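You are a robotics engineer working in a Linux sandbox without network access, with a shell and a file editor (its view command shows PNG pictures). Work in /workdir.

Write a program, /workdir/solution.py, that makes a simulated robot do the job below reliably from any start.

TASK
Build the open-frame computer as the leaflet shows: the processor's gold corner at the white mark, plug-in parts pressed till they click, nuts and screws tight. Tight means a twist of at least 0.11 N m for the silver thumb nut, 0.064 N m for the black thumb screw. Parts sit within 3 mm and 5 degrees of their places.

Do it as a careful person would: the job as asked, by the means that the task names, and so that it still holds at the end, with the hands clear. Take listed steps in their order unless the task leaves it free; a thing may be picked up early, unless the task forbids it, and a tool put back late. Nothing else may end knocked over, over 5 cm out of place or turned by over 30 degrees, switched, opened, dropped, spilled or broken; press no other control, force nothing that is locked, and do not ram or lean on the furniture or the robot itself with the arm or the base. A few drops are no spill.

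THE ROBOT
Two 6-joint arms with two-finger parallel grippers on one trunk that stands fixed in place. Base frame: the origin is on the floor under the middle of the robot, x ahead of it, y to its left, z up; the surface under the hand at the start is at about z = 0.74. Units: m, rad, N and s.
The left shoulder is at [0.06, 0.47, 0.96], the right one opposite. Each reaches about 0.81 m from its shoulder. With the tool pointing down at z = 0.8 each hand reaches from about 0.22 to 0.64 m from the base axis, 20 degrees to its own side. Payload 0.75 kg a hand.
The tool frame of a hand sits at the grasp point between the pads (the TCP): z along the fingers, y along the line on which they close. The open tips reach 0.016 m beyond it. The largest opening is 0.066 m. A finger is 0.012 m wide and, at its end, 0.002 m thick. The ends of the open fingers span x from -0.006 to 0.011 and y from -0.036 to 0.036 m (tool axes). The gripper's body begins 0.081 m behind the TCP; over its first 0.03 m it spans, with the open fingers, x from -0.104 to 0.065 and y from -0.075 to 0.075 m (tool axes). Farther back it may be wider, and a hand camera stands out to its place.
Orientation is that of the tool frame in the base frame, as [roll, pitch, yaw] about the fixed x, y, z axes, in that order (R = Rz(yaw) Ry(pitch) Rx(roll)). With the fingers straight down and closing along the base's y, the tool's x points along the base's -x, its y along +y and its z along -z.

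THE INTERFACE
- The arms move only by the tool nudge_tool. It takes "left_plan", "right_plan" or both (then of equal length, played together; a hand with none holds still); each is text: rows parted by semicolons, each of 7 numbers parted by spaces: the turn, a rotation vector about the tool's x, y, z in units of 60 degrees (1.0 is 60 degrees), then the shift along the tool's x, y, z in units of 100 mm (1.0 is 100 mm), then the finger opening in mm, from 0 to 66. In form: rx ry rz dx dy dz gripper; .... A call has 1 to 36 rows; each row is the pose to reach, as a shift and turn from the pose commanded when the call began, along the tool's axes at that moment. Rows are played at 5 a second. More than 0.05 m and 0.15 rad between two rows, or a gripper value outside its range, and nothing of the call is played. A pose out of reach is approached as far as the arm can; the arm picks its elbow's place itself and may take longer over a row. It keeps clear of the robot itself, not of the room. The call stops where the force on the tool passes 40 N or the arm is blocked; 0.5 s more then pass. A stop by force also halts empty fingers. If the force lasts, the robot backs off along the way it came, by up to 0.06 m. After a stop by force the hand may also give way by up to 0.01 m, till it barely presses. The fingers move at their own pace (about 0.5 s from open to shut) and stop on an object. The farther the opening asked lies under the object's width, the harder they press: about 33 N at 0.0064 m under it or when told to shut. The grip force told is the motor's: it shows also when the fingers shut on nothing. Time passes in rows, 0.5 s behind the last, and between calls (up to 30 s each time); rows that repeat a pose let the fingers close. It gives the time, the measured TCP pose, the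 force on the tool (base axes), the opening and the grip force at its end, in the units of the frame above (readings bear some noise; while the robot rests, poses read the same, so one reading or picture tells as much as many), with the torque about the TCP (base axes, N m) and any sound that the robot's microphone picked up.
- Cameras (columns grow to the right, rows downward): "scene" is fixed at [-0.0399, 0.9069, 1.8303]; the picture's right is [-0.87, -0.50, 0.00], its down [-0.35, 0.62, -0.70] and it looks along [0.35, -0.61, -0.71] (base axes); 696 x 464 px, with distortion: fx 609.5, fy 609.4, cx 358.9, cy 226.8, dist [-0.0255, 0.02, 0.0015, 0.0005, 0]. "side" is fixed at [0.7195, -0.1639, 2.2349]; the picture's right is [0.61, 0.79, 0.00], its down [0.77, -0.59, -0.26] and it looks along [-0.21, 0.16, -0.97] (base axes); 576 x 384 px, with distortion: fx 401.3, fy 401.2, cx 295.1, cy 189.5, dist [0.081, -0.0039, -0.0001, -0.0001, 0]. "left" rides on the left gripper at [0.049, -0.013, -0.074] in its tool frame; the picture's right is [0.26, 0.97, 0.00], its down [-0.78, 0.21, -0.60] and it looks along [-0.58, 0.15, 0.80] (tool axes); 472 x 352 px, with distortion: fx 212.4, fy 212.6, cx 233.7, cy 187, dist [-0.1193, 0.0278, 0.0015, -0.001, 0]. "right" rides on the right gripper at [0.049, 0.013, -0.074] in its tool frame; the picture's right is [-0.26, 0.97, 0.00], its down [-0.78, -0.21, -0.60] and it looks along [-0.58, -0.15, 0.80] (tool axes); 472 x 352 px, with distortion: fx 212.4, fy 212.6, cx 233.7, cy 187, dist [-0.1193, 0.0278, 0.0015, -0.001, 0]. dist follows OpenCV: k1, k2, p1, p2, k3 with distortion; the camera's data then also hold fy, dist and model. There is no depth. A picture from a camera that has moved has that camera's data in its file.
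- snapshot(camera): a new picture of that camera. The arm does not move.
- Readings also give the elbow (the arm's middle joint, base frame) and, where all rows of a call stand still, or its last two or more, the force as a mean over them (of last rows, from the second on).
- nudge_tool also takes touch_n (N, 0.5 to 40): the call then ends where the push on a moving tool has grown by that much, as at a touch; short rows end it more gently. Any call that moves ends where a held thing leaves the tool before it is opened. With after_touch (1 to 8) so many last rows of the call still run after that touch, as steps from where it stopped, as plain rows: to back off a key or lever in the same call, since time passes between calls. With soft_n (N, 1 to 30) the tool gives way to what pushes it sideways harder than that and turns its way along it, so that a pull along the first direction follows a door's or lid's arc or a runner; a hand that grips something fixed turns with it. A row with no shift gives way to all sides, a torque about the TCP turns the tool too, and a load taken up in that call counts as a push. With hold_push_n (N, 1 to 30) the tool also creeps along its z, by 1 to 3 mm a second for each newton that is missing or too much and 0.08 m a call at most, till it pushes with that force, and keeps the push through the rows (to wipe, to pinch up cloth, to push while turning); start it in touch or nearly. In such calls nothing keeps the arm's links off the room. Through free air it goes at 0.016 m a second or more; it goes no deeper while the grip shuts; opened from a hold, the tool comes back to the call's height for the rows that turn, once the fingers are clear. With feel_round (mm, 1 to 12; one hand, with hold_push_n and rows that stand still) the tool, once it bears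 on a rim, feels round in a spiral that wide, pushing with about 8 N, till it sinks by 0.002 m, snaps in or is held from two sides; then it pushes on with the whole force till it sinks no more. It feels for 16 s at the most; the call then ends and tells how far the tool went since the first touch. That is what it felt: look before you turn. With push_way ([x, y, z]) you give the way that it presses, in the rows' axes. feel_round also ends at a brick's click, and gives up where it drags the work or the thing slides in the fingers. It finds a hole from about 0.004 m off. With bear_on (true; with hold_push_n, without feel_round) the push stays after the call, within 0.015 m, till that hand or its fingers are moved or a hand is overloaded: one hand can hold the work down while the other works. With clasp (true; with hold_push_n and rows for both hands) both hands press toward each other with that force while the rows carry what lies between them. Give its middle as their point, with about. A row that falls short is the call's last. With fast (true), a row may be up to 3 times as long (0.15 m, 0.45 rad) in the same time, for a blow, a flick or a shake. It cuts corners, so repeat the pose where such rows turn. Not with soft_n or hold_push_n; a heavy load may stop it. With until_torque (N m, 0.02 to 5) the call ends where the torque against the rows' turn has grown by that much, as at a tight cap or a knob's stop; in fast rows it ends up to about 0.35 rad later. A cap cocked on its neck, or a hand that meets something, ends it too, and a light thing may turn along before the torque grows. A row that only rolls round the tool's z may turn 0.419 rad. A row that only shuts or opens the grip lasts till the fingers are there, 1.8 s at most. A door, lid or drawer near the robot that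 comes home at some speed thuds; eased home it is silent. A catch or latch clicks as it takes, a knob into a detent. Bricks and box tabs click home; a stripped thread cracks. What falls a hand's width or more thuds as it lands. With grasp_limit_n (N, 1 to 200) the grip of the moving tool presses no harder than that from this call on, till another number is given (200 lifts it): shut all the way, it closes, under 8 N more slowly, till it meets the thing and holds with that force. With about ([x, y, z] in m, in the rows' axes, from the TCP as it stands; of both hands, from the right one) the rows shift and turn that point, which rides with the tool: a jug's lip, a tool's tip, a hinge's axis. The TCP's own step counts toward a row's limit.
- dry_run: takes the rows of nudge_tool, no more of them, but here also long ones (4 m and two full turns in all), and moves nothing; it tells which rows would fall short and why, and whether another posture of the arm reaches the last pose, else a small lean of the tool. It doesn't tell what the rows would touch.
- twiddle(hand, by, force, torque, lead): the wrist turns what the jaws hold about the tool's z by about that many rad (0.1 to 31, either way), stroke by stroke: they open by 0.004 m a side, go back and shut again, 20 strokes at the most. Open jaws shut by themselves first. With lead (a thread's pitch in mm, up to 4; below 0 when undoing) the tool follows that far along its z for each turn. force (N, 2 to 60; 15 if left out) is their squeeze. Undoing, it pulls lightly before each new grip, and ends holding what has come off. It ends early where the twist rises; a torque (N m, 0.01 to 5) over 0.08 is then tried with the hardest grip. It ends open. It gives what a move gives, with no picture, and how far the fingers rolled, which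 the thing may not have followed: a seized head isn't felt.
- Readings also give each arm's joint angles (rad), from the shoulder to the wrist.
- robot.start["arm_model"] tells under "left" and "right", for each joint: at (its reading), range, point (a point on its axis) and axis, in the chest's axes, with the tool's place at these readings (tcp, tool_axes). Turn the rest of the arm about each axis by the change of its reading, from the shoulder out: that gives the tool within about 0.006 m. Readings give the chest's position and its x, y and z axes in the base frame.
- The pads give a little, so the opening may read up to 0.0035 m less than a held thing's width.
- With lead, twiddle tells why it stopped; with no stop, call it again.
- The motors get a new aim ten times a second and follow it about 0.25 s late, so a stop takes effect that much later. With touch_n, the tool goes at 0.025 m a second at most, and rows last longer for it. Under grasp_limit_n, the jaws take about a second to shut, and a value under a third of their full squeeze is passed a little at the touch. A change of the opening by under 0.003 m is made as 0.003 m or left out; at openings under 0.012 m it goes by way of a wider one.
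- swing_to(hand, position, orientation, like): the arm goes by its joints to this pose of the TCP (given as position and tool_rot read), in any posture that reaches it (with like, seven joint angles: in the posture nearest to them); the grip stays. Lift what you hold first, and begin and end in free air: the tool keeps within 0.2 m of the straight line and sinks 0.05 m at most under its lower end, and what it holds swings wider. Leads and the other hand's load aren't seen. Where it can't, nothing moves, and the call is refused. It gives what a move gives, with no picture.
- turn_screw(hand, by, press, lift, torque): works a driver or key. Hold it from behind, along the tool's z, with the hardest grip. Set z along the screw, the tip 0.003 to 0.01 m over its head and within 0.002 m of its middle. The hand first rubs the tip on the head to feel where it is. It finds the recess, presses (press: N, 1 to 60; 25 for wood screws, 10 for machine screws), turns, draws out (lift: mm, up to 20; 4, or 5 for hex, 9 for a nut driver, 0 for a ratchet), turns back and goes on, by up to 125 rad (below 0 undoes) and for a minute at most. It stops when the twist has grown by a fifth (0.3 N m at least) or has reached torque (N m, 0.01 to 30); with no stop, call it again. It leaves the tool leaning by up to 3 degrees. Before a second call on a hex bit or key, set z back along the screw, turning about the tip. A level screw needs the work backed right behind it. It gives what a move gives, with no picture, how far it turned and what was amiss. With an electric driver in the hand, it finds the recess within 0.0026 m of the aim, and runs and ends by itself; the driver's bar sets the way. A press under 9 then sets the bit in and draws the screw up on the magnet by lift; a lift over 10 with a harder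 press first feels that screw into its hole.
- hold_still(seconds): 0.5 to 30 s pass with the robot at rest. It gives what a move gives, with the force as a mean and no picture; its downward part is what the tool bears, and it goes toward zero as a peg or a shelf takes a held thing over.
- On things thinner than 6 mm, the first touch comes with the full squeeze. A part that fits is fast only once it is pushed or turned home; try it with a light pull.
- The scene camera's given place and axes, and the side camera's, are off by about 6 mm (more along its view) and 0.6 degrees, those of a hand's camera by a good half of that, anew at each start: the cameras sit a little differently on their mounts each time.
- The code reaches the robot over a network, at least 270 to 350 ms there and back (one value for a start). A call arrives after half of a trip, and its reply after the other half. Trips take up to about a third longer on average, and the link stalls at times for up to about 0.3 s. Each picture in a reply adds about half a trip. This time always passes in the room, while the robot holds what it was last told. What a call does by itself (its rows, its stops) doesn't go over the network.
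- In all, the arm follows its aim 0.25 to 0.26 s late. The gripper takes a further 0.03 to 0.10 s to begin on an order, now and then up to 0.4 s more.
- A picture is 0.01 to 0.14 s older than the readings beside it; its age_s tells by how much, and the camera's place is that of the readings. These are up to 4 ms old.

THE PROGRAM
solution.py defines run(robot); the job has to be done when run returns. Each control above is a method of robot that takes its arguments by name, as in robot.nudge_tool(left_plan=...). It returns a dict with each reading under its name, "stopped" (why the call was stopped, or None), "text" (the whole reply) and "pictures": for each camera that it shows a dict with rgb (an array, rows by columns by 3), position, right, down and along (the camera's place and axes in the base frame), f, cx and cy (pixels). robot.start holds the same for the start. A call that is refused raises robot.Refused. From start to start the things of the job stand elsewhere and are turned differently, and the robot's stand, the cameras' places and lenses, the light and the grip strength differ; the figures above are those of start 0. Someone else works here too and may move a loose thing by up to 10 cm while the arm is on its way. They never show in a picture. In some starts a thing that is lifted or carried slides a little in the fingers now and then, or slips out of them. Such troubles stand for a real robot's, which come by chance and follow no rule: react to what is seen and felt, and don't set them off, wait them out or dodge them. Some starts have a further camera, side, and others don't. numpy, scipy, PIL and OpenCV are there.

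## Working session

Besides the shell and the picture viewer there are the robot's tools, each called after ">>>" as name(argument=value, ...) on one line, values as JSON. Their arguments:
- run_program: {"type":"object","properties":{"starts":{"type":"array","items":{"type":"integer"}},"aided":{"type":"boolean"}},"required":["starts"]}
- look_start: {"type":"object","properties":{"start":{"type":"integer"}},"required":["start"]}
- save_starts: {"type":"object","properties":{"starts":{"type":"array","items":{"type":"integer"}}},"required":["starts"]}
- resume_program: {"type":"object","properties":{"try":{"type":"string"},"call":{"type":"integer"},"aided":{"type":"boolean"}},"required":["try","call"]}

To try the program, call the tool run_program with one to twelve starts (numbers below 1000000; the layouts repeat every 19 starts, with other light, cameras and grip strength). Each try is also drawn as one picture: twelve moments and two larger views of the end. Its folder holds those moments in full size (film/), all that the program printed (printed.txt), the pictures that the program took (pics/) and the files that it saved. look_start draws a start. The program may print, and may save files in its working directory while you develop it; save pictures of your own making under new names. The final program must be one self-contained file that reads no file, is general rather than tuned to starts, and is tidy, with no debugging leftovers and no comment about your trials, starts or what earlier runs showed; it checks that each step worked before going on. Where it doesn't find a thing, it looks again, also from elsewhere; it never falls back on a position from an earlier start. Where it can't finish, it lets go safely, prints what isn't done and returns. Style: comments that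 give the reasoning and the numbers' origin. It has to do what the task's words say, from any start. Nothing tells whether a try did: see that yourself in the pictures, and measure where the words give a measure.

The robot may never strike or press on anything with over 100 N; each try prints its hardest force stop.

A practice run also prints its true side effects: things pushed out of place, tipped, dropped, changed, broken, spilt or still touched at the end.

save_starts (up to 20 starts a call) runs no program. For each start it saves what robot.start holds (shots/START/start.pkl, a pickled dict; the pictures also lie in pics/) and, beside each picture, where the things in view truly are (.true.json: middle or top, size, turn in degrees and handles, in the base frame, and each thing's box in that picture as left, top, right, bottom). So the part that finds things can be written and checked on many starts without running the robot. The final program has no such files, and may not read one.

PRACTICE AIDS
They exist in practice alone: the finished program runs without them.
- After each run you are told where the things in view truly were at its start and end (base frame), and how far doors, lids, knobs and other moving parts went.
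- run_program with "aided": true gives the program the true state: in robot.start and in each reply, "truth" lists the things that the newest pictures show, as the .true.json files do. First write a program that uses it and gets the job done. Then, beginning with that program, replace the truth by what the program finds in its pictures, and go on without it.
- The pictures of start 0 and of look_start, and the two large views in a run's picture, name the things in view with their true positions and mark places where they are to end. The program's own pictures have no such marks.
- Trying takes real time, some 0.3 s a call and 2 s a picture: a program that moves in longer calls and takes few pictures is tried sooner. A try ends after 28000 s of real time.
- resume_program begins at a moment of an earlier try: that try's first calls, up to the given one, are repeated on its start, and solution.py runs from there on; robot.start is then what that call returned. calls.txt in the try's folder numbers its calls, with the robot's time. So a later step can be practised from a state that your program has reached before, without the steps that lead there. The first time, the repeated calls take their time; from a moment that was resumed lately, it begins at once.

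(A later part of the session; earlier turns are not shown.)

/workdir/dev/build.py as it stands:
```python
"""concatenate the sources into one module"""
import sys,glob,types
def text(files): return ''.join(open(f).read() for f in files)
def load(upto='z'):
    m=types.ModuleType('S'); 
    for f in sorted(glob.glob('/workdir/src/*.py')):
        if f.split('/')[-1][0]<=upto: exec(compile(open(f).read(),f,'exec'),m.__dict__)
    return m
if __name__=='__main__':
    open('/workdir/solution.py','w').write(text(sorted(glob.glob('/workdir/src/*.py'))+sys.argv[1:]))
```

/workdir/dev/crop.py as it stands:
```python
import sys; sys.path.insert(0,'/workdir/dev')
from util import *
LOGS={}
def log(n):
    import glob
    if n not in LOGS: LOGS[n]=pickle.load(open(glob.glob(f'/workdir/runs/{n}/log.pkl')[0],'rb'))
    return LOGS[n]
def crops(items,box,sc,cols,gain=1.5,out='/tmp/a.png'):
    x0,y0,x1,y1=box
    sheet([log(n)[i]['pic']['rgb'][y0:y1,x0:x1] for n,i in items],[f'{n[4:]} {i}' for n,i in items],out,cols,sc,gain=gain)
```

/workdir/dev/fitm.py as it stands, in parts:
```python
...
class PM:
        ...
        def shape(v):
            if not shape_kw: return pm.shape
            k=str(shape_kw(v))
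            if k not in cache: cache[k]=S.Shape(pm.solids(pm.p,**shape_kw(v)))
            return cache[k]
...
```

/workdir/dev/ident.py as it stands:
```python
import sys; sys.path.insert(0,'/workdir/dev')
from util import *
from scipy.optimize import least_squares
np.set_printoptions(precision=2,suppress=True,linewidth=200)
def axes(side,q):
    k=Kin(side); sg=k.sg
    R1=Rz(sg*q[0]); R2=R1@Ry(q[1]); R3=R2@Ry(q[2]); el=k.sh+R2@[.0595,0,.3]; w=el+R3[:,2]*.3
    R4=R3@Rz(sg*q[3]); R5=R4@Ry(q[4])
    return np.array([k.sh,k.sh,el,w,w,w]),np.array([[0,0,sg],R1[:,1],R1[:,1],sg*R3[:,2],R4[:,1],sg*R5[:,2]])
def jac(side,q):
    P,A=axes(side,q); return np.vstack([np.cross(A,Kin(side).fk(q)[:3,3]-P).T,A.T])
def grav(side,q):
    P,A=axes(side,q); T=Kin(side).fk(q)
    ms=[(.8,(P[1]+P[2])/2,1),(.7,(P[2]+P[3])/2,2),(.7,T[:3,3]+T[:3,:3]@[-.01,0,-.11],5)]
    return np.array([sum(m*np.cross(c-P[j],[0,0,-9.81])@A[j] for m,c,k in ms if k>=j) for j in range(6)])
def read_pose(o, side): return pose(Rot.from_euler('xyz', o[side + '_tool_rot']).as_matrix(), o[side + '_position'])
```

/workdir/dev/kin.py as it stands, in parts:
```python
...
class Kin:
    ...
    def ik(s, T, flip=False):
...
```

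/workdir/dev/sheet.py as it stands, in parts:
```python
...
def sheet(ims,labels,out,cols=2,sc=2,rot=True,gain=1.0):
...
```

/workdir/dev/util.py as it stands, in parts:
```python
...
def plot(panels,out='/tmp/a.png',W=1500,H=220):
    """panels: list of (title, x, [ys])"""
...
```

```bash
cd /workdir; cat dev/fitm.py dev/e5.py dev/sheet.py show_true.py
```

```text
import sys,re,time; sys.path.insert(0,'/workdir/dev')
from crop import log,save,sheet
import build,numpy as np,cv2,pickle
S=build.load('d'); np.set_printoptions(precision=2,suppress=True,linewidth=170)
class PM:
    def __init__(s,name):
        s.name=name; t=open(f'/workdir/dev/m/{name}.txt').read()
        s.parts=re.split(r'~(-?\d+\.?\d*)',t); s.p=np.array([float(x) for x in s.parts[1::2]]); s.p0=s.p.copy(); s.shape=S.Shape(s.solids(s.p))
    def text(s,p,fmt='%r',sd=None):
        o=list(s.parts); o[1::2]=[fmt%float(x)+('?' if sd is not None and sd[i]>.5 else '') for i,x in enumerate(p)]; return ''.join(o)
    def solids(s,p,**kw):
        t=s.text(p); body,_,defs=t.partition('#'); env=dict(S.__dict__); env.update(W=66.); env.update(kw); exec(defs.strip(),env); return eval(body,env)
    def dverts(s,**kw):
        V=lambda p: np.vstack([a for a,_ in s.solids(p,**kw)])*1e-3
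        v0=V(s.p); return np.stack([(V(s.p+np.eye(len(s.p))[i]*.01)-v0)/.01 for i in range(len(s.p))],-1)
    def store(s): open(f'/workdir/dev/m/{s.name}.txt','w').write(s.text(s.p,'~%.1f'))
def overlay(v,names=None,sc=2,gam=1.4,fits=None):
    im=(255*(v.rgb/255.)**(1/gam)).astype(np.uint8); im=cv2.resize(im,None,fx=sc,fy=sc,interpolation=cv2.INTER_CUBIC)
    for n in names or v.scene:
        e=S.Edges(v,n,v.scene[n][1],.5,3000)
        if e.count==0: continue
        t,su=e.targets(np.zeros(e.count),1.)
        for p,ok in zip(e.pixels,su/e.weight):
            x,y=((p+.5)*sc-.5).round().astype(int); im[y:y+2,x:x+2]=(0,255,255) if ok>.25 else (255,0,255)
    return im
def around(v,name,im,sc,size):
    sh,T=v.scene[name]; c=(v.project(S.apply(T,sh.centre))[0]*sc).astype(int); h=size//2
    im=np.pad(im,((size,size),(size,size),(0,0))); c=np.clip(c,0,np.array(im.shape[1::-1])-2*size)+size
    return im[c[1]-h:c[1]+h,c[0]-h:c[0]+h]
def bundle(pm,views,name,rounds=(1,1,.7,.5,.5),sd=2.,cov=None,shape_kw=None,quiet=False):
    cov=S.spread(5,3) if cov is None else cov
    groups={}
    for i,v in enumerate(views): groups.setdefault(getattr(v,'group',i),[]).append(v)
    for step in rounds:
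        n=len(pm.p); H=np.eye(n)/sd**2; g=(pm.p0-pm.p)/sd**2; back=[]; q=[]; dV=pm.dverts(); cache={}
        def shape(v):
            if not shape_kw: return pm.shape
            k=str(shape_kw(v))
            if k not in cache: cache[k]=S.Shape(pm.solids(pm.p,**shape_kw(v)))
            return cache[k]
        for G in groups.values():
            T=G[0].scene[name][1]; T0=getattr(G[0],'T0',T); A=np.linalg.inv(cov); b=-A@S.change(T0,T); B=np.zeros((6,n))
            for v in G:
                sh=shape(v); v.scene[name]=(sh,T); e=S.Edges(v,name,T,step,1500)
                if e.count<8: continue
                t,w=e.targets(np.zeros(e.count),2.2*step); v.q=w.sum()/e.weight.sum(); q.append(v.q); w=w/1.6**2
                en=sh.edge_ends[e.index]; a=sh.edge_share[e.index][:,None,None]
                Js=np.einsum('nd,ndp->np',e.pull@T[:3,:3],dV[en[:,0]]*(1-a)+dV[en[:,1]]*a)
                A=A+(e.J.T*w)@e.J; B+=(e.J.T*w)@Js; b=b+(e.J.T*w)@t; H+=(Js.T*w)@Js; g+=(Js.T*w)@t
            Ai=np.linalg.inv(A); H-=B.T@Ai@B; g-=B.T@Ai@b; back.append((Ai,B,b))
        dp=np.linalg.solve(H,g); pm.p=pm.p+dp; pm.shape=S.Shape(pm.solids(pm.p)); cache={}
        for G,k in zip(groups.values(),back):
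            T=S.changed(G[0].scene[name][1],k[0]@(k[2]-k[1]@dp))
            for v in G: v.scene[name]=(shape(v),T)
        print('s',step,'q %.3f'%np.mean(q),'dp %.2f'%np.abs(dp).max(),end=' | ')
    print()
    if not quiet: print(pm.text(pm.p,'%.1f',np.sqrt(np.diag(np.linalg.inv(H)))))
def XN(side):
    sg=-1 if side=='left' else 1
    return S.pose(S.Rotation.from_matrix(np.c_[[-.2553*sg,.9668,0],[-.776,-.2052*sg,-.5966],[-.577,-.152*sg,.8024]]).as_matrix(),[.0487,.0127*sg,-.0737])
TABLE=S.Shape(S.box('wood',(210,950),(-800,800),(700,740)))
FING=PM('finger'); HS={}
def hand_shape(w):
    w=int(round(w*1000))
    if w not in HS: HS[w]=S.Shape(FING.solids(FING.p,W=w))
    return HS[w]
XC={}
def xcal(n,side):
    if (n,side) not in XC:
        cov=S.lever(-XN(side)[:3,3])@S.spread(3.,.3)@S.lever(-XN(side)[:3,3]).T; R=[]
        for l in [l for l in log(n) if l['side']==side and l['w']>.06][:6]:
            v=S.View(l['pic']); v.T=XN(side); v.scene={'hand':(hand_shape(l['w']),np.eye(4))}
            S.SHINY[0]=False; f=S.Fit(v,'hand',np.eye(4),cov); S.SHINY[0]=True; R.append(S.change(np.eye(4),f.T))
        XC[n,side]=S.inv(S.changed(np.eye(4),np.median(R,0)))@XN(side)
    return XC[n,side]
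def mkview(n,i):
    l=log(n)[i]; v=S.View(l['pic']); v.T=l['T']@xcal(n,l['side']); v.l=l; v.id=(n,i)
    v.scene={'table':(TABLE,np.eye(4)),'hand':(hand_shape(l['w']),l['T'])}
    return v
def wide_fit(v,name,sh,T,cov,tries=6):
    v.scene[name]=(sh,T); best=None; rng=np.random.default_rng(0)
    for k in range(tries):
        T1=T if k==0 else S.changed(T,np.linalg.cholesky(cov)@rng.normal(size=6))
        f=S.Fit(v,name,T1,cov)
        if best is None or f.quality>best.quality: best=f
    v.scene[name]=(sh,best.T); v.T0=T; v.q=best.quality; return best
def camcov(v,T,s=4,a=2.5):
    A=S.lever(T[:3,3]-v.l['T'][:3,3]); return A@S.spread(s,a)@A.T
def truths(n,name):
    out={}
    for l in log(n):
        for t in (l['truth'] if isinstance(l['truth'],list) else (l['truth'] or {}).get('things',[])):
            if t['name']==name: out[tuple(np.round(t['centre'],2))]=t
    return list(out.values())
def crops_of(V,name,sc=3,size=520,cols=4,out='/tmp/a.png'):
    sheet([around(v,name,overlay(v,[name],sc),sc,size) for v in V],['%s %d %.2f'%(v.id[0][9:],v.id[1],getattr(v,'q',0)) for v in V],out,cols,1)
def run(robot):
    out=[]; side='right'; k=Kin(side)
    T=read_pose(robot.start,side); st={'cmd':pose(DOWN,T[:3,3]+[.0015,.0015,.009])}
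    def rec(o,tag,**kw): out.append(dict(side=side,tag=tag,cmd=st['cmd'].copy(),T=read_pose(o,side),F=o[side+'_contact_force'],M=o[side+'_wrist_torque'],t=o['t'],q=o[side+'_joint angles'],text=extra(o),**kw)); return out[-1]['T']
    def rows(Ts,tag,**kw):
        R=[]
        for T in Ts:
            D=inv(st['cmd'])@T; R.append('%.6f %.6f %.6f %.6f %.6f %.6f 66'%(*(logR(D[:3,:3])/(np.pi/3)),*(D[:3,3]*10)))
        o=robot.nudge_tool(right_plan=';'.join(R)); st['cmd']=Ts[-1].copy(); return rec(o,tag,**kw)
    def goq(q,tag,n=1):
        q0=k.ik(st['cmd']); return rows([k.fk(q0+(q-q0)*(i+1)/n) for i in range(n)],tag)
    Q=k.ik(pose(DOWN,[.36,-.06,.92]))
    goq(Q,'arrive',5)
    for i in range(15): rec(robot.hold_still(seconds=.5),'still')
    Q2=k.ik(pose(DOWN,[.36,-.06,.97])); goq(Q2,'arrive',3)
    for i in range(15): rec(robot.hold_still(seconds=.5),'still')
    goq(Q,'arrive',3)
    for i in range(5): rec(robot.hold_still(seconds=3),'still')
    for j in range(6):
        for d in list(range(0,36,3))+list(range(36,-36,-3))+list(range(-36,1,3)):
            goq(Q+np.eye(6)[j]*d*.001,'ramp%d'%j)
    rng=np.random.default_rng(0); A=np.array([8,18,-18,-10,10,-10])*.001
    for amp,n,hold in ((1.6,8,1),(2.5,12,1),(1.3,8,2),(1.5,16,2)):
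        for i in range(12):
            q=Q+rng.normal(size=6)*.01
            rows([k.fk(q+A*amp*(1-m/n)*(-1)**m) for m in range(n+1) for h in range(hold)],'dith%g_%d_%d'%(amp,n,hold))
    pickle.dump(out,open('ctl.pkl','wb'))
import pickle,sys,numpy as np,cv2
def sheet(ims,labels,out,cols=2,sc=2,rot=True,gain=1.0):
    h,w=ims[0].shape[:2]; rows=(len(ims)+cols-1)//cols
    M=np.zeros((int(h*sc)*rows,int(w*sc)*cols,3),np.uint8)
    for j,(im,l) in enumerate(zip(ims,labels)):
        if gain!=1: im=(255*(im/255.)**(1/gain)).astype(np.uint8)
        im=cv2.resize(im,(int(w*sc),int(h*sc)),interpolation=cv2.INTER_CUBIC)
        if rot: im=np.ascontiguousarray(im[::-1,::-1])
        cv2.putText(im,str(l),(4,16),0,.55,(255,255,0),1)
        M[(j//cols)*int(h*sc):(j//cols+1)*int(h*sc),(j%cols)*int(w*sc):(j%cols+1)*int(w*sc)]=im
    cv2.imwrite(out,M[...,::-1])
if __name__=='__main__':
    L=pickle.load(open(sys.argv[1],'rb')); idx=[int(a) for a in sys.argv[4:]]
    sheet([L[i]['pic']['rgb'] for i in idx],[f"{i} {L[i]['tag']}" for i in idx],'/tmp/a.png',int(sys.argv[2]),float(sys.argv[3]),gain=1.3)
import json,glob,sys,collections
by=collections.defaultdict(list)
for s in range(19):
    things={}
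    for f in sorted(glob.glob(f'shots/{s}/pics/*.true.json')):
        for t in json.load(open(f))['things']:
            things[(t['name'],tuple(t['centre']))]=t
    for k in sorted(things):
        by[k[0]].append((s,things[k]))
for n in sys.argv[1:]:
    print('==',n)
    for s,t in by[n]:
        print(s,*t['centre'],int(t['yaw']),t['tilt'],{a:b for a,b in t.items() if a not in('box','centre','yaw','tilt','size','name','foot_top_z')} or '')
print(list(by))
```

View /workdir/start0/pics/000_scene.png

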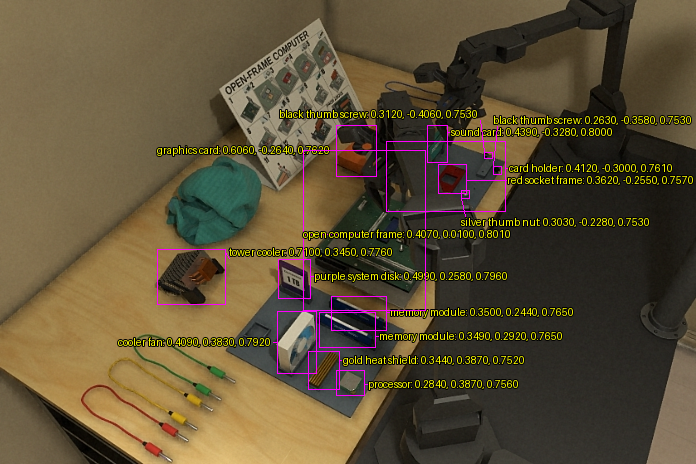

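```bash
cd /workdir; python3 - <<'E'
import sys; sys.path.insert(0,'dev')
from crop import *
for n in ['004_start10','005_start4','005_start13','005_start9','006_start13']:
    L=log(n); print(n,len(L),' '.join(f"{i}:{l['side'][0]}{l['tag']}" for i,l in enumerate(L)))
E
python3 show_true.py 'tower cooler' 'cooler fan' 'graphics card' 'silver thumb nut' 'black thumb screw'; cat shots/0/pics/000_scene.true.json | head -60; ls shots/*/pics | grep -c side.png
```

```text
004_start10 46 0:rframe 1:rframe 2:rframe 3:rframe 4:rframe 5:rsocket 6:rsocket 7:rsocket 8:rsocket 9:rsocket 10:rbracket 11:rbracket 12:rbracket 13:rbracket 14:rcards 15:rcards 16:rcards 17:rcards 18:rcards 19:rcards 20:rcards 21:rred 22:rred 23:rred 24:lltray 25:lltray 26:lltray 27:lltray 28:lcooler 29:lcooler 30:lcooler 31:lcooler 32:lcooler 33:ldisk 34:ldisk 35:ldisk 36:lram 37:lram 38:lram 39:lram 40:lram 41:lframeL 42:ldimm 43:lpcie 44:lpcie 45:lpcie
005_start4 46 0:lfingers 1:rfingers 2:lfingers 3:rfingers 4:lfingers 5:rfingers 6:lfingers 7:rfingers 8:rnut 9:rnut 10:rnut 11:rnut 12:rnut 13:rnut 14:rnut 15:rnut 16:rscrew 17:rscrew 18:rscrew 19:rscrew 20:rscrew 21:rscrew 22:rscrew 23:rscrew 24:rgpu 25:rgpu 26:rgpu 27:rgpu 28:rgpu 29:lcooler 30:lcooler 31:lcooler 32:lcooler 33:lcooler 34:lcooler 35:lcooler 36:lfan 37:lfan 38:lfan 39:lfan 40:lfan 41:lcpu 42:lcpu 43:lcpu 44:lcpu 45:lcpu
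005_start13 45 0:lfingers 1:rfingers 2:lfingers 3:rfingers 4:lfingers 5:rfingers 6:lfingers 7:rfingers 8:rnut 9:rnut 10:rnut 11:rnut 12:rnut 13:rnut 14:rnut 15:rnut 16:rscrew 17:rscrew 18:rscrew 19:rscrew 20:rscrew 21:rscrew 22:rscrew 23:rscrew 24:rgpu 25:rgpu 26:rgpu 27:rgpu 28:rgpu 29:lcooler 30:lcooler 31:lcooler 32:lcooler 33:lcooler 34:lcooler 35:lfan 36:lfan 37:lfan 38:lfan 39:lfan 40:lcpu 41:lcpu 42:lcpu 43:lcpu 44:lcpu
005_start9 46 0:lfingers 1:rfingers 2:lfingers 3:rfingers 4:lfingers 5:rfingers 6:lfingers 7:rfingers 8:rnut 9:rnut 10:rnut 11:rnut 12:rnut 13:rnut 14:rnut 15:rnut 16:rscrew 17:rscrew 18:rscrew 19:rscrew 20:rscrew 21:rscrew 22:rscrew 23:rscrew 24:rgpu 25:rgpu 26:rgpu 27:rgpu 28:rgpu 29:rgpu 30:lcooler 31:lcooler 32:lcooler 33:lcooler 34:lcooler 35:lcooler 36:lfan 37:lfan 38:lfan 39:lfan 40:lfan 41:lcpu 42:lcpu 43:lcpu 44:lcpu 45:lcpu
006_start13 12 0:lhand 1:lhand 2:lhand 3:lhand 4:lhand 5:lhand 6:lhand 7:lhand 8:lhand 9:lhand 10:lhand 11:lhand
== tower cooler
0 0.71 0.345 0.776 101 119 
1 0.601 0.292 0.776 79 119 
2 0.512 0.32 0.807 -90 0 
3 0.563 0.471 0.778 -27 106 
4 0.554 0.398 0.781 -105 114 
5 0.539 0.321 0.781 146 125 
6 0.512 0.37 0.807 -90 0 
7 0.58 0.405 0.78 -147 117 
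8 0.512 0.37 0.807 -90 0 
9 0.6 0.349 0.78 -24 118 
10 0.512 0.37 0.807 -90 0 
11 0.584 0.36 0.778 -129 106 
12 0.579 0.386 0.78 -156 117 
13 0.593 0.4 0.776 88 119 
14 0.55 0.446 0.78 -106 116 
15 0.642 0.466 0.78 -142 119 
16 0.6 0.35 0.778 -90 106 
17 0.532 0.429 0.781 -111 107 
18 0.537 0.453 0.781 0 112 
== cooler fan
0 0.409 0.383 0.792 -90 0 
1 0.425 0.277 0.792 -88 0 
2 0.593 0.296 0.786 -94 0 
3 0.422 0.42 0.792 -90 0 
4 0.422 0.37 0.792 -90 0 
5 0.4 0.273 0.792 -93 0 
6 0.602 0.378 0.786 -129 0 
7 0.404 0.373 0.792 -86 0 
8 0.597 0.358 0.786 72 0 
9 0.42 0.377 0.792 -91 0 
10 0.6 0.421 0.786 121 0 
11 0.404 0.38 0.792 -94 0 
12 0.415 0.376 0.792 -87 0 
13 0.41 0.391 0.792 -87 0 
14 0.417 0.426 0.792 -98 0 
15 0.472 0.42 0.792 -90 0 
16 0.42 0.37 0.792 -84 0 
17 0.373 0.438 0.792 -83 0 
18 0.372 0.42 0.792 -90 0 
== graphics card
0 0.606 -0.264 0.762 -96 86 
1 0.508 -0.294 0.778 173 55 
2 0.57 -0.351 0.764 171 90 
3 0.592 -0.281 0.763 112 93 
4 0.594 -0.293 0.763 -134 92 
5 0.657 -0.459 0.758 -74 90 
6 0.558 -0.295 0.765 168 91 
7 0.563 -0.226 0.789 43 23 
8 0.594 -0.317 0.762 -72 86 
9 0.572 -0.27 0.764 19 91 
10 0.517 -0.299 0.8 -90 0 
11 0.517 -0.299 0.8 -90 0 
12 0.56 -0.239 0.786 27 46 
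13 0.591 -0.262 0.762 87 94 
14 0.579 -0.249 0.781 77 85 
15 0.599 -0.247 0.765 168 90 
16 0.57 -0.302 0.764 134 92 
17 0.468 -0.249 0.8 -90 0 
18 0.472 -0.252 0.8 -91 0 
== silver thumb nut
0 0.289 -0.178 0.749 -22 48 
0 0.303 -0.228 0.753 112 0 
1 0.273 -0.358 0.753 -89 0 
1 0.32 -0.307 0.753 43 0 
2 0.286 -0.243 0.753 -34 0 
2 0.292 -0.315 0.753 -90 0 
3 0.271 -0.159 0.753 -69 0 
3 0.299 -0.207 0.753 61 0 
4 0.253 -0.286 0.748 -5 14 
4 0.267 -0.209 0.753 -107 0 
5 0.281 -0.28 0.749 4 90 
5 0.307 -0.372 0.753 -87 0 
6 0.27 -0.186 0.753 32 0 
6 0.311 -0.266 0.753 -96 0 
7 0.251 -0.272 0.749 -92 90 
7 0.292 -0.215 0.753 -90 0 
8 0.25 -0.241 0.749 -92 90 
8 0.278 -0.295 0.753 -95 0 
9 0.243 -0.197 0.749 -87 90 
9 0.294 -0.281 0.753 134 0 
10 0.25 -0.281 0.749 -86 90 
10 0.309 -0.215 0.753 -172 0 
11 0.272 -0.24 0.753 107 0 
11 0.305 -0.277 0.753 140 0 
12 0.274 -0.273 0.753 25 0 
12 0.304 -0.227 0.753 -179 0 
13 0.247 -0.255 0.747 -137 0 
13 0.292 -0.215 0.753 -90 0 
14 0.264 -0.242 0.753 -77 0 
14 0.278 -0.19 0.753 103 0 
15 0.304 -0.13 0.747 55 0 
15 0.342 -0.215 0.753 -90 0 
16 0.276 -0.216 0.753 -143 0 
16 0.292 -0.265 0.753 -90 0 
17 0.204 -0.239 0.748 55 18 
17 0.259 -0.199 0.753 156 0 
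18 0.236 -0.12 0.749 3 90 
18 0.239 -0.177 0.753 43 0 
== black thumb screw
0 0.263 -0.358 0.753 54 90 
0 0.312 -0.406 0.753 115 90 
1 0.27 -0.479 0.753 62 90 
1 0.301 -0.435 0.759 -95 0 
2 0.255 -0.415 0.747 -68 90 
2 0.271 -0.373 0.753 -146 90 
3 0.297 -0.332 0.759 -90 0 
3 0.31 -0.247 0.753 -43 90 
4 0.222 -0.322 0.747 136 90 
4 0.248 -0.4 0.747 149 90 
5 0.253 -0.434 0.747 -90 90 
5 0.285 -0.479 0.753 -13 90 
6 0.273 -0.342 0.753 166 90 
6 0.305 -0.298 0.753 13 90 
7 0.264 -0.398 0.753 3 90 
7 0.27 -0.312 0.753 58 90 
8 0.26 -0.341 0.753 43 90 
8 0.262 -0.408 0.753 -50 90 
9 0.269 -0.331 0.753 61 90 
9 0.328 -0.4 0.753 13 90 
10 0.27 -0.363 0.753 65 90 
10 0.297 -0.33 0.759 -90 0 
11 0.233 -0.319 0.747 24 90 
11 0.26 -0.387 0.753 69 90 
12 0.271 -0.359 0.753 60 90 
12 0.297 -0.33 0.759 -90 0 
13 0.263 -0.304 0.753 63 90 
13 0.345 -0.397 0.753 46 90 
14 0.278 -0.32 0.753 -22 90 
14 0.297 -0.28 0.759 -90 0 
15 0.304 -0.25 0.747 -90 90 
15 0.368 -0.358 0.753 129 90 
16 0.291 -0.406 0.753 79 90 
16 0.297 -0.3 0.753 50 90 
17 0.227 -0.295 0.753 30 90 
17 0.232 -0.36 0.753 -132 90 
18 0.221 -0.301 0.753 -167 90 
18 0.221 -0.256 0.753 -168 90 
['black thumb screw', 'card holder', 'cooler fan', 'gold heat shield', 'graphics card', 'memory module', 'open computer frame', 'processor', 'purple system disk', 'red socket frame', 'silver thumb nut', 'sound card', 'tower cooler', 'memory holder']
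{"time_s": 0.0, "things": [{"name": "processor", "centre": [0.284, 0.387, 0.756], "size": [0.04, 0.04, 0.005], "yaw": -90.0, "tilt": 0, "foot_top_z": [0.754, 0.759], "box": [336, 370, 364, 395]}, {"name": "red socket frame", "centre": [0.362, -0.255, 0.757], "size": [0.11, 0.054, 0.006], "yaw": -90.0, "tilt": 0, "foot_top_z": [0.754, 0.76], "box": [438, 164, 466, 193]}, {"name": "cooler fan", "centre": [0.409, 0.383, 0.792], "size": [0.092, 0.025, 0.092], "yaw": -90.0, "tilt": 0, "foot_top_z": [0.746, 0.838], "box": [277, 311, 316, 373]}, {"name": "silver thumb nut", "centre": [0.289, -0.178, 0.749], "size": [0.018, 0.017, 0.014], "yaw": -22.0, "tilt": 48, "foot_top_z": [0.735, 0.762]}, {"name": "silver thumb nut", "centre": [0.303, -0.228, 0.753], "size": [0.018, 0.017, 0.014], "yaw": 112.0, "tilt": 0, "foot_top_z": [0.746, 0.76], "box": [461, 190, 469, 198]}, {"name": "gold heat shield", "centre": [0.344, 0.387, 0.752], "size": [0.08, 0.022, 0.013], "yaw": -90.0, "tilt": 0, "foot_top_z": [0.746, 0.759], "box": [308, 351, 339, 389]}, {"name": "memory module", "centre": [0.349, 0.292, 0.765], "size": [0.007, 0.133, 0.039], "yaw": -90.0, "tilt": 0, "foot_top_z": [0.746, 0.785], "box": [319, 312, 375, 347]}, {"name": "memory module", "centre": [0.35, 0.244, 0.765], "size": [0.007, 0.133, 0.039], "yaw": -90.0, "tilt": 0, "foot_top_z": [0.746, 0.785], "box": [331, 296, 386, 330]}, {"name": "tower cooler", "centre": [0.71, 0.345, 0.776], "size": [0.099, 0.073, 0.122], "yaw": 101.0, "tilt": 119, "foot_top_z": [0.714, 0.838], "box": [157, 249, 225, 304]}, {"name": "sound card", "centre": [0.439, -0.328, 0.8], "size": [0.136, 0.021, 0.106], "yaw": -90.0, "tilt": 0, "foot_top_z": [0.747, 0.853], "box": [427, 125, 447, 162]}, {"name": "graphics card", "centre": [0.606, -0.264, 0.762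], "size": [0.193, 0.037, 0.106], "yaw": -96.0, "tilt": 86, "foot_top_z": [0.739, 0.784], "box": [336, 125, 376, 176]}, {"name": "black thumb screw", "centre": [0.263, -0.358, 0.753], "size": [0.014, 0.014, 0.023], "yaw": 54.0, "tilt": 90, "foot_top_z": [0.745, 0.761], "box": [493, 166, 501, 174]}, {"name": "black thumb screw", "centre": [0.312, -0.406, 0.753], "size": [0.014, 0.014, 0.023], "yaw": 115.0, "tilt": 90, "foot_top_z": [0.745, 0.761], "box": [484, 152, 492, 158]}, {"name": "purple system disk", "centre": [0.499, 0.258, 0.796], "size": [0.007, 0.07, 0.1], "yaw": -90.0, "tilt": 0, "foot_top_z": [0.746, 0.846], "box": [278, 259, 310, 298]}, {"name": "open computer frame", "centre": [0.407, 0.01, 0.801], "size": [0.325, 0.264, 0.123], "yaw": -90.0, "tilt": 0, "foot_top_z": [0.74, 0.863], "box": [303, 150, 425, 310]}, {"name": "card holder", "centre": [0.412, -0.3, 0.761], "size": [0.23, 0.3, 0.042], "yaw": -90.0, "tilt": 0, "foot_top_z": [0.74, 0.782], "box": [386, 141, 505, 211]}]}19
```

```bash
cd /workdir; python3 - <<'E'
import sys; sys.path.insert(0,'dev')
from crop import *
L=log('005_start4'); M=log('005_start9'); N=log('004_start10')
sheet([L[8]['pic']['rgb'],L[16]['pic']['rgb'],L[24]['pic']['rgb'],L[29]['pic']['rgb'],M[8]['pic']['rgb'],N[0]['pic']['rgb']],range(6),'/tmp/a.png',3,1.2,gain=1.3)
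import glob
ims=[cv2.imread(f'shots/{s}/pics/000_side.png')[...,::-1] for s in (0,1,3,5,7,12,14,17,18)]
sheet(ims,(0,1,3,5,7,12,14,17,18),'/tmp/b.png',3,1.0,rot=False,gain=1.3)
E
ls shots/0/pics
```

```text
000_left.json
000_left.png
000_left.true.json
000_right.json
000_right.png
000_right.true.json
000_scene.json
000_scene.png
000_scene.true.json
000_side.json
000_side.png
000_side.true.json
```

View /tmp/a.png

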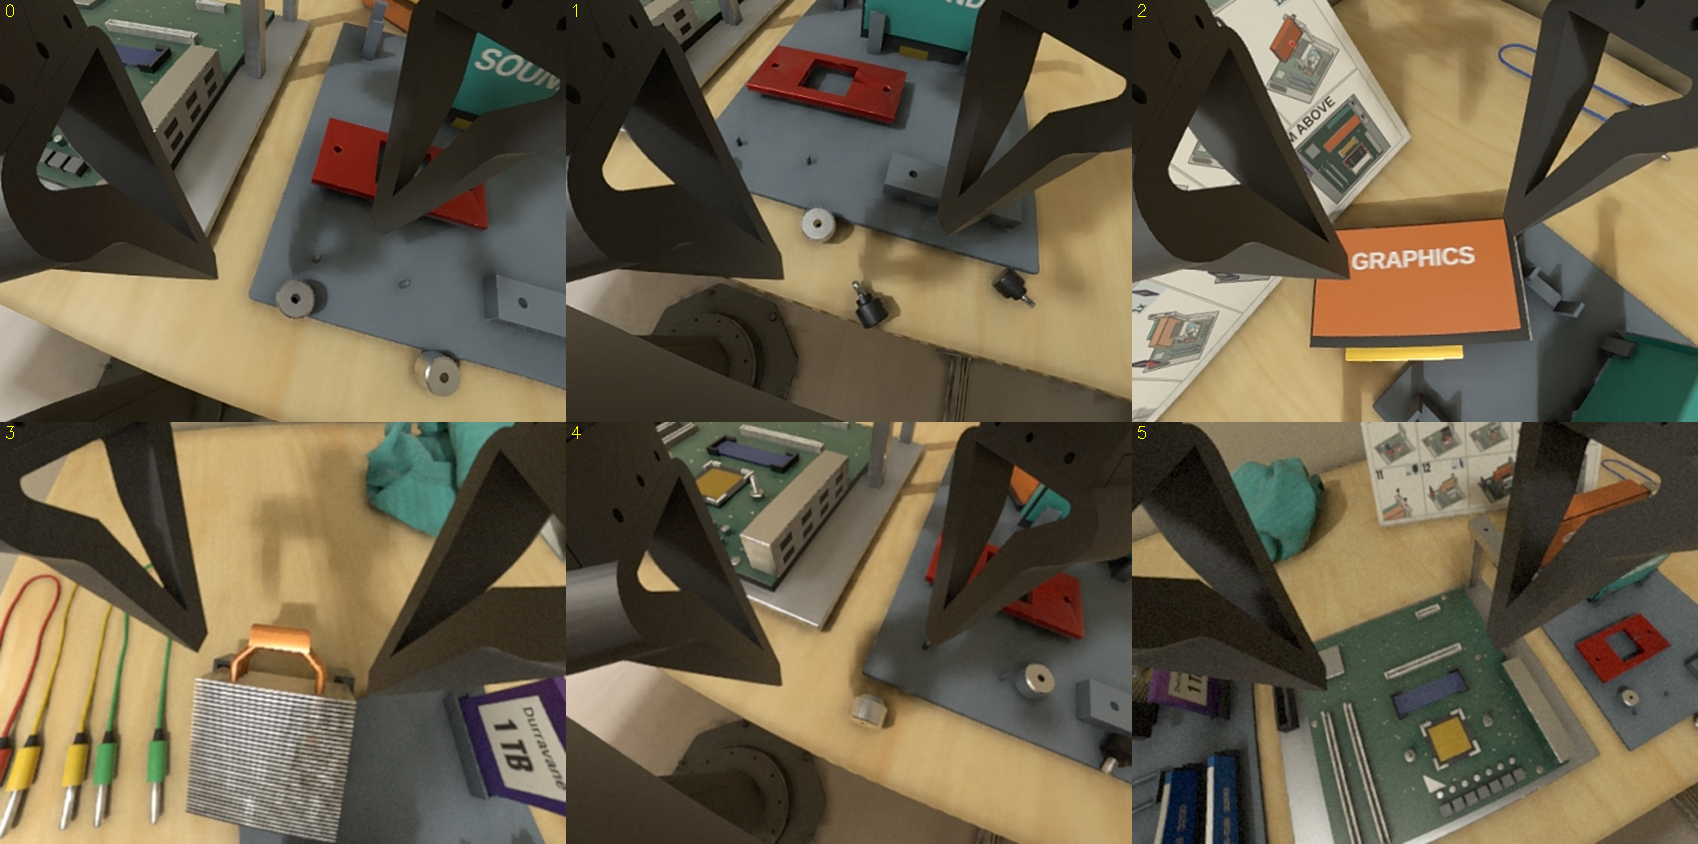

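View /tmp/b.png

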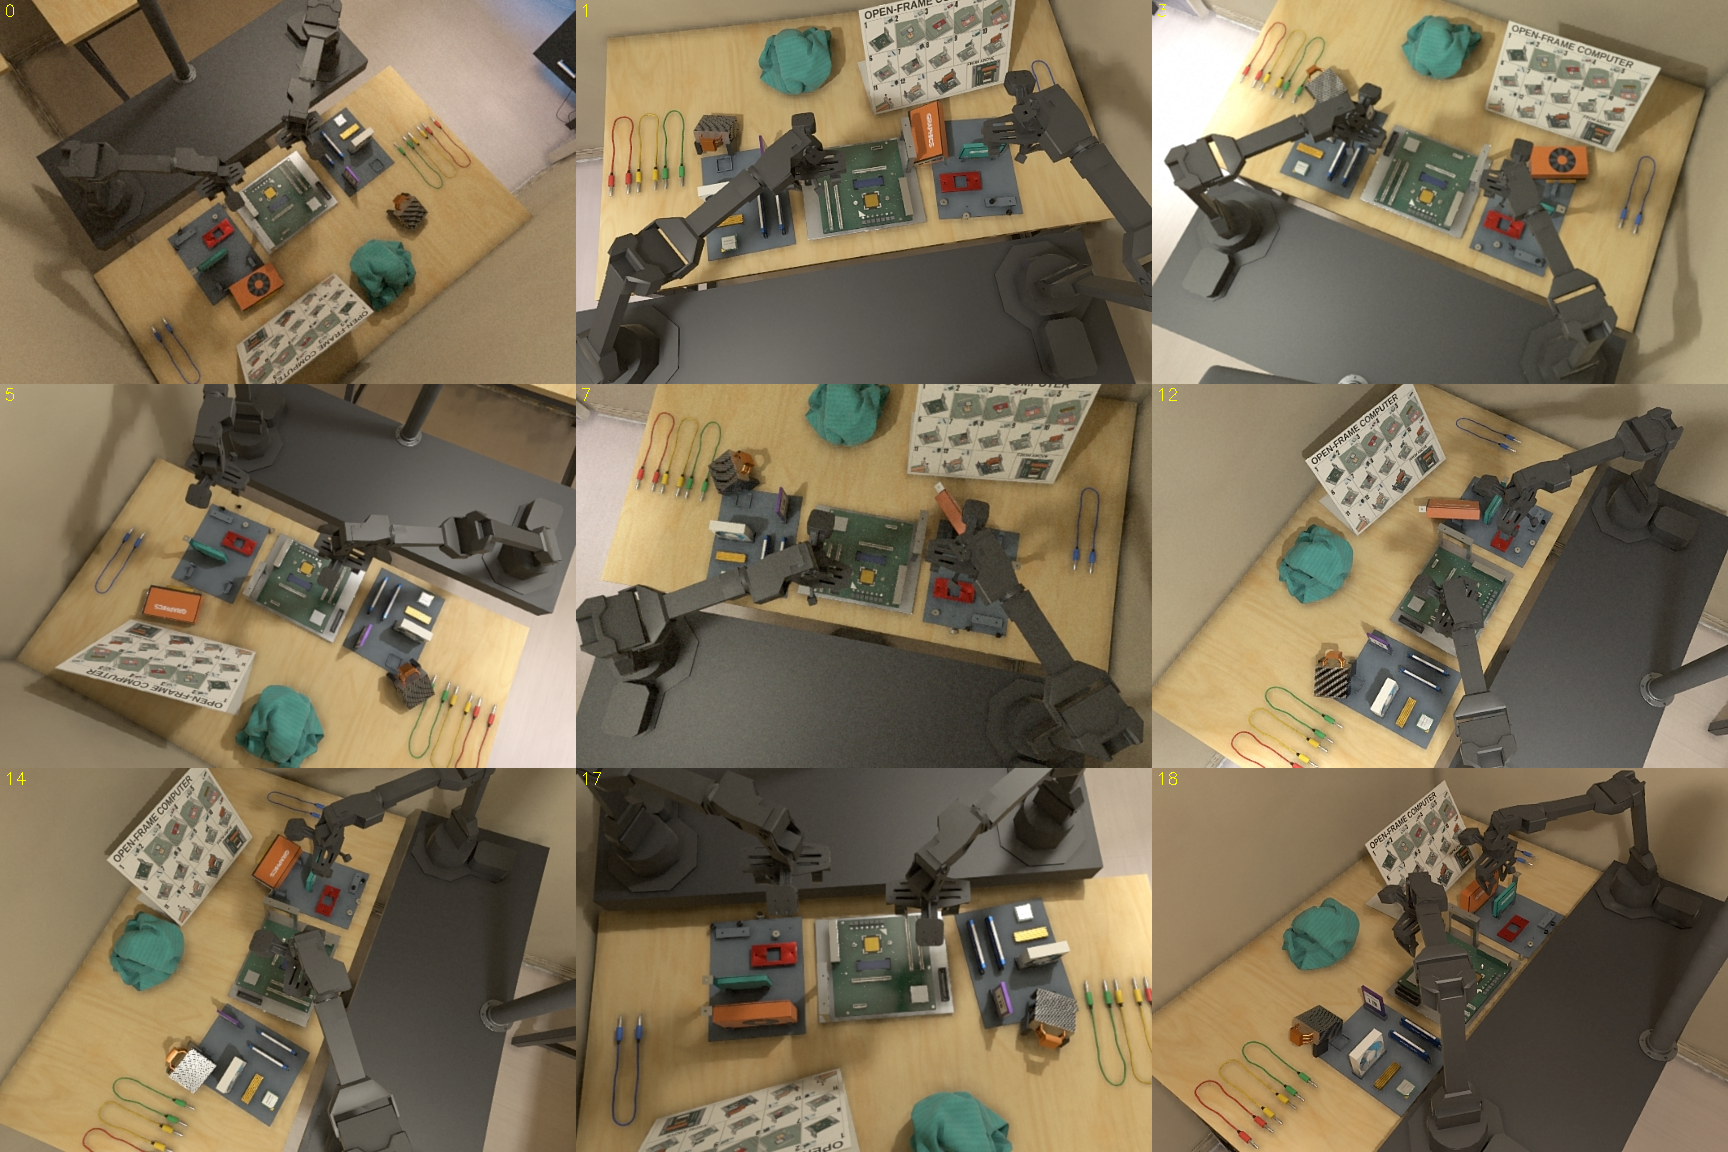

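```bash
cd /workdir; python3 - <<'E'
import sys; sys.path.insert(0,'dev')
from ident import *
L=pickle.load(open('runs/009_start10/ctl.pkl','rb')); k=Kin('right')
P=[]
for j in range(6):
    R=[l for l in L if l['tag']=='ramp%d'%j]
    c=np.array([k.ik(l['cmd'])[j] for l in R])*1000; m=np.array([k.ik(l['T'])[j] for l in R])*1000
    P.append(('j%d'%j,np.arange(len(R)),[c-c[0],m-c[0]]))
plot(P,H=170)
print([l['t'] for l in L[40:50]]); print(L[45]['text'])
E
```

```text
[67.5, 68.5, 69.6, 70.6, 71.7, 72.7, 73.8, 74.8, 75.9, 77.0]
```

View /tmp/a.png

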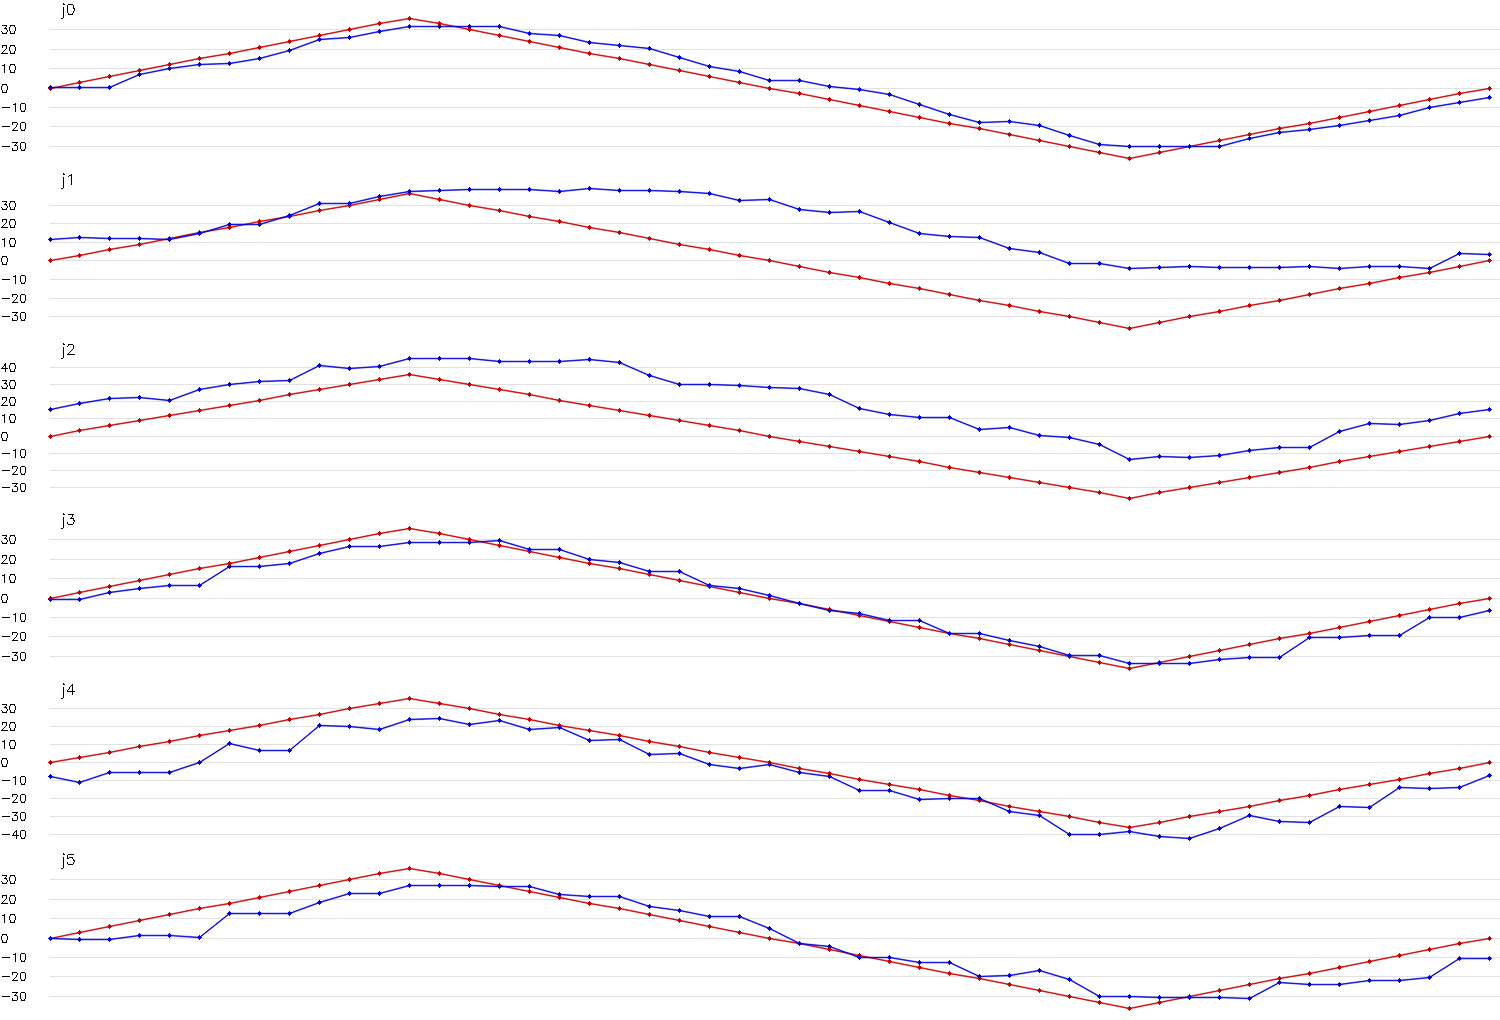

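```bash
cd /workdir; python3 - <<'E'
import sys; sys.path.insert(0,'dev')
from util import *
ims=[];lab=[]
for s in (1,3,7,17):
    st=pickle.load(open(f'shots/{s}/start.pkl','rb'))
    for c in ('side','scene'):
        p=st['pictures'][c]; im=cv2.resize(p['rgb'],None,fx=1,fy=1)
        im=(255*(im/255.)**(1/1.3)).astype(np.uint8)
        M=np.zeros((464,696,3),np.uint8); M[:im.shape[0],:im.shape[1]]=im
        ims.append(M); lab.append(f'{s} {c}')
        for x in range(0,696,100):
            for y in range(0,464,100): cv2.circle(M,(x,y),2,(255,0,255),-1)
sheet(ims[:4],lab[:4],'/tmp/a.png',2,1.25,rot=False)
print(st.keys()); print(st['arm_model'])
E
```

```text
dict_keys(['stopped', 'text', 't', 'left_position', 'left_tool_rot', 'left_contact_force', 'left_wrist_torque', 'left_width', 'left_grasp_force', 'left_joint angles', 'left_elbow', 'right_position', 'right_tool_rot', 'right_contact_force', 'right_wrist_torque', 'right_width', 'right_grasp_force', 'right_joint angles', 'right_elbow', 'chest position', 'chest axes', 'pictures', 'arm_model'])
{'left': {'at': [0.89186, 0.2241, 0.0, 1.45752, 0.00052, 1.48231, 0.8875], 'range': [[-3.05433, 3.05433], [-1.81514, 1.22173], [0.0, 0.0], [0.03491, 3.10669], [-3.05433, 3.05433], [-1.8326, 2.19911], [-3.05433, 3.05433]], 'point': [[0.06, 0.47, -0.048], [0.06, 0.47, 0.0], [0.06, 0.47, 0.0], [0.1383, 0.3729, 0.2793], [0.2632, 0.2182, 0.2571], [0.3256, 0.1409, 0.2461], [0.3241, 0.1427, 0.1413]], 'axis': [[0.0, 0.0, -1.0], [0.7782, 0.628, 0.0], [0.0, 0.0, 0.0], [0.7782, 0.628, 0.0], [-0.6241, 0.7734, 0.1107], [0.7782, 0.628, -0.0005], [0.0145, -0.0171, 0.9997]], 'slides': [False, False, False, False, False, False, False], 'tcp': [0.3228, 0.1443, 0.0464], 'tool_axes': [[-0.9999, 0.0034, 0.0138], [0.0036, 0.9998, 0.017], [-0.0137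, 0.0171, -0.9998]]}, 'right': {'at': [1.04842, 0.20769, 0.0, 1.29713, 0.0007, 1.65841, 1.04126], 'range': [[-3.05433, 3.05433], [-1.81514, 1.22173], [0.0, 0.0], [0.03491, 3.10669], [-3.05433, 3.05433], [-1.8326, 2.19911], [-3.05433, 3.05433]], 'point': [[0.06, -0.47, -0.0481], [0.06, -0.47, 0.0], [0.06, -0.47, 0.0], [0.1199, -0.3659, 0.2813], [0.2195, -0.1929, 0.2945], [0.2693, -0.1065, 0.3011], [0.2681, -0.1084, 0.1963]], 'axis': [[0.0, 0.0, 1.0], [-0.8666, 0.499, 0.0], [0.0, 0.0, 0.0], [-0.8666, 0.499, 0.0], [0.4979, 0.8647, 0.066], [-0.8666, 0.4989, 0.0007], [-0.0114, -0.0184, -0.9998]], 'slides': [False, False, False, False, False, False, False], 'tcp': [0.2671, -0.1101, 0.1014], 'tool_axes': [[-0.9999, -0.0062, 0.0107], [-0.0064, 0.9998, -0.0183], [-0.0106, -0.0184, -0.9998]]}}
```

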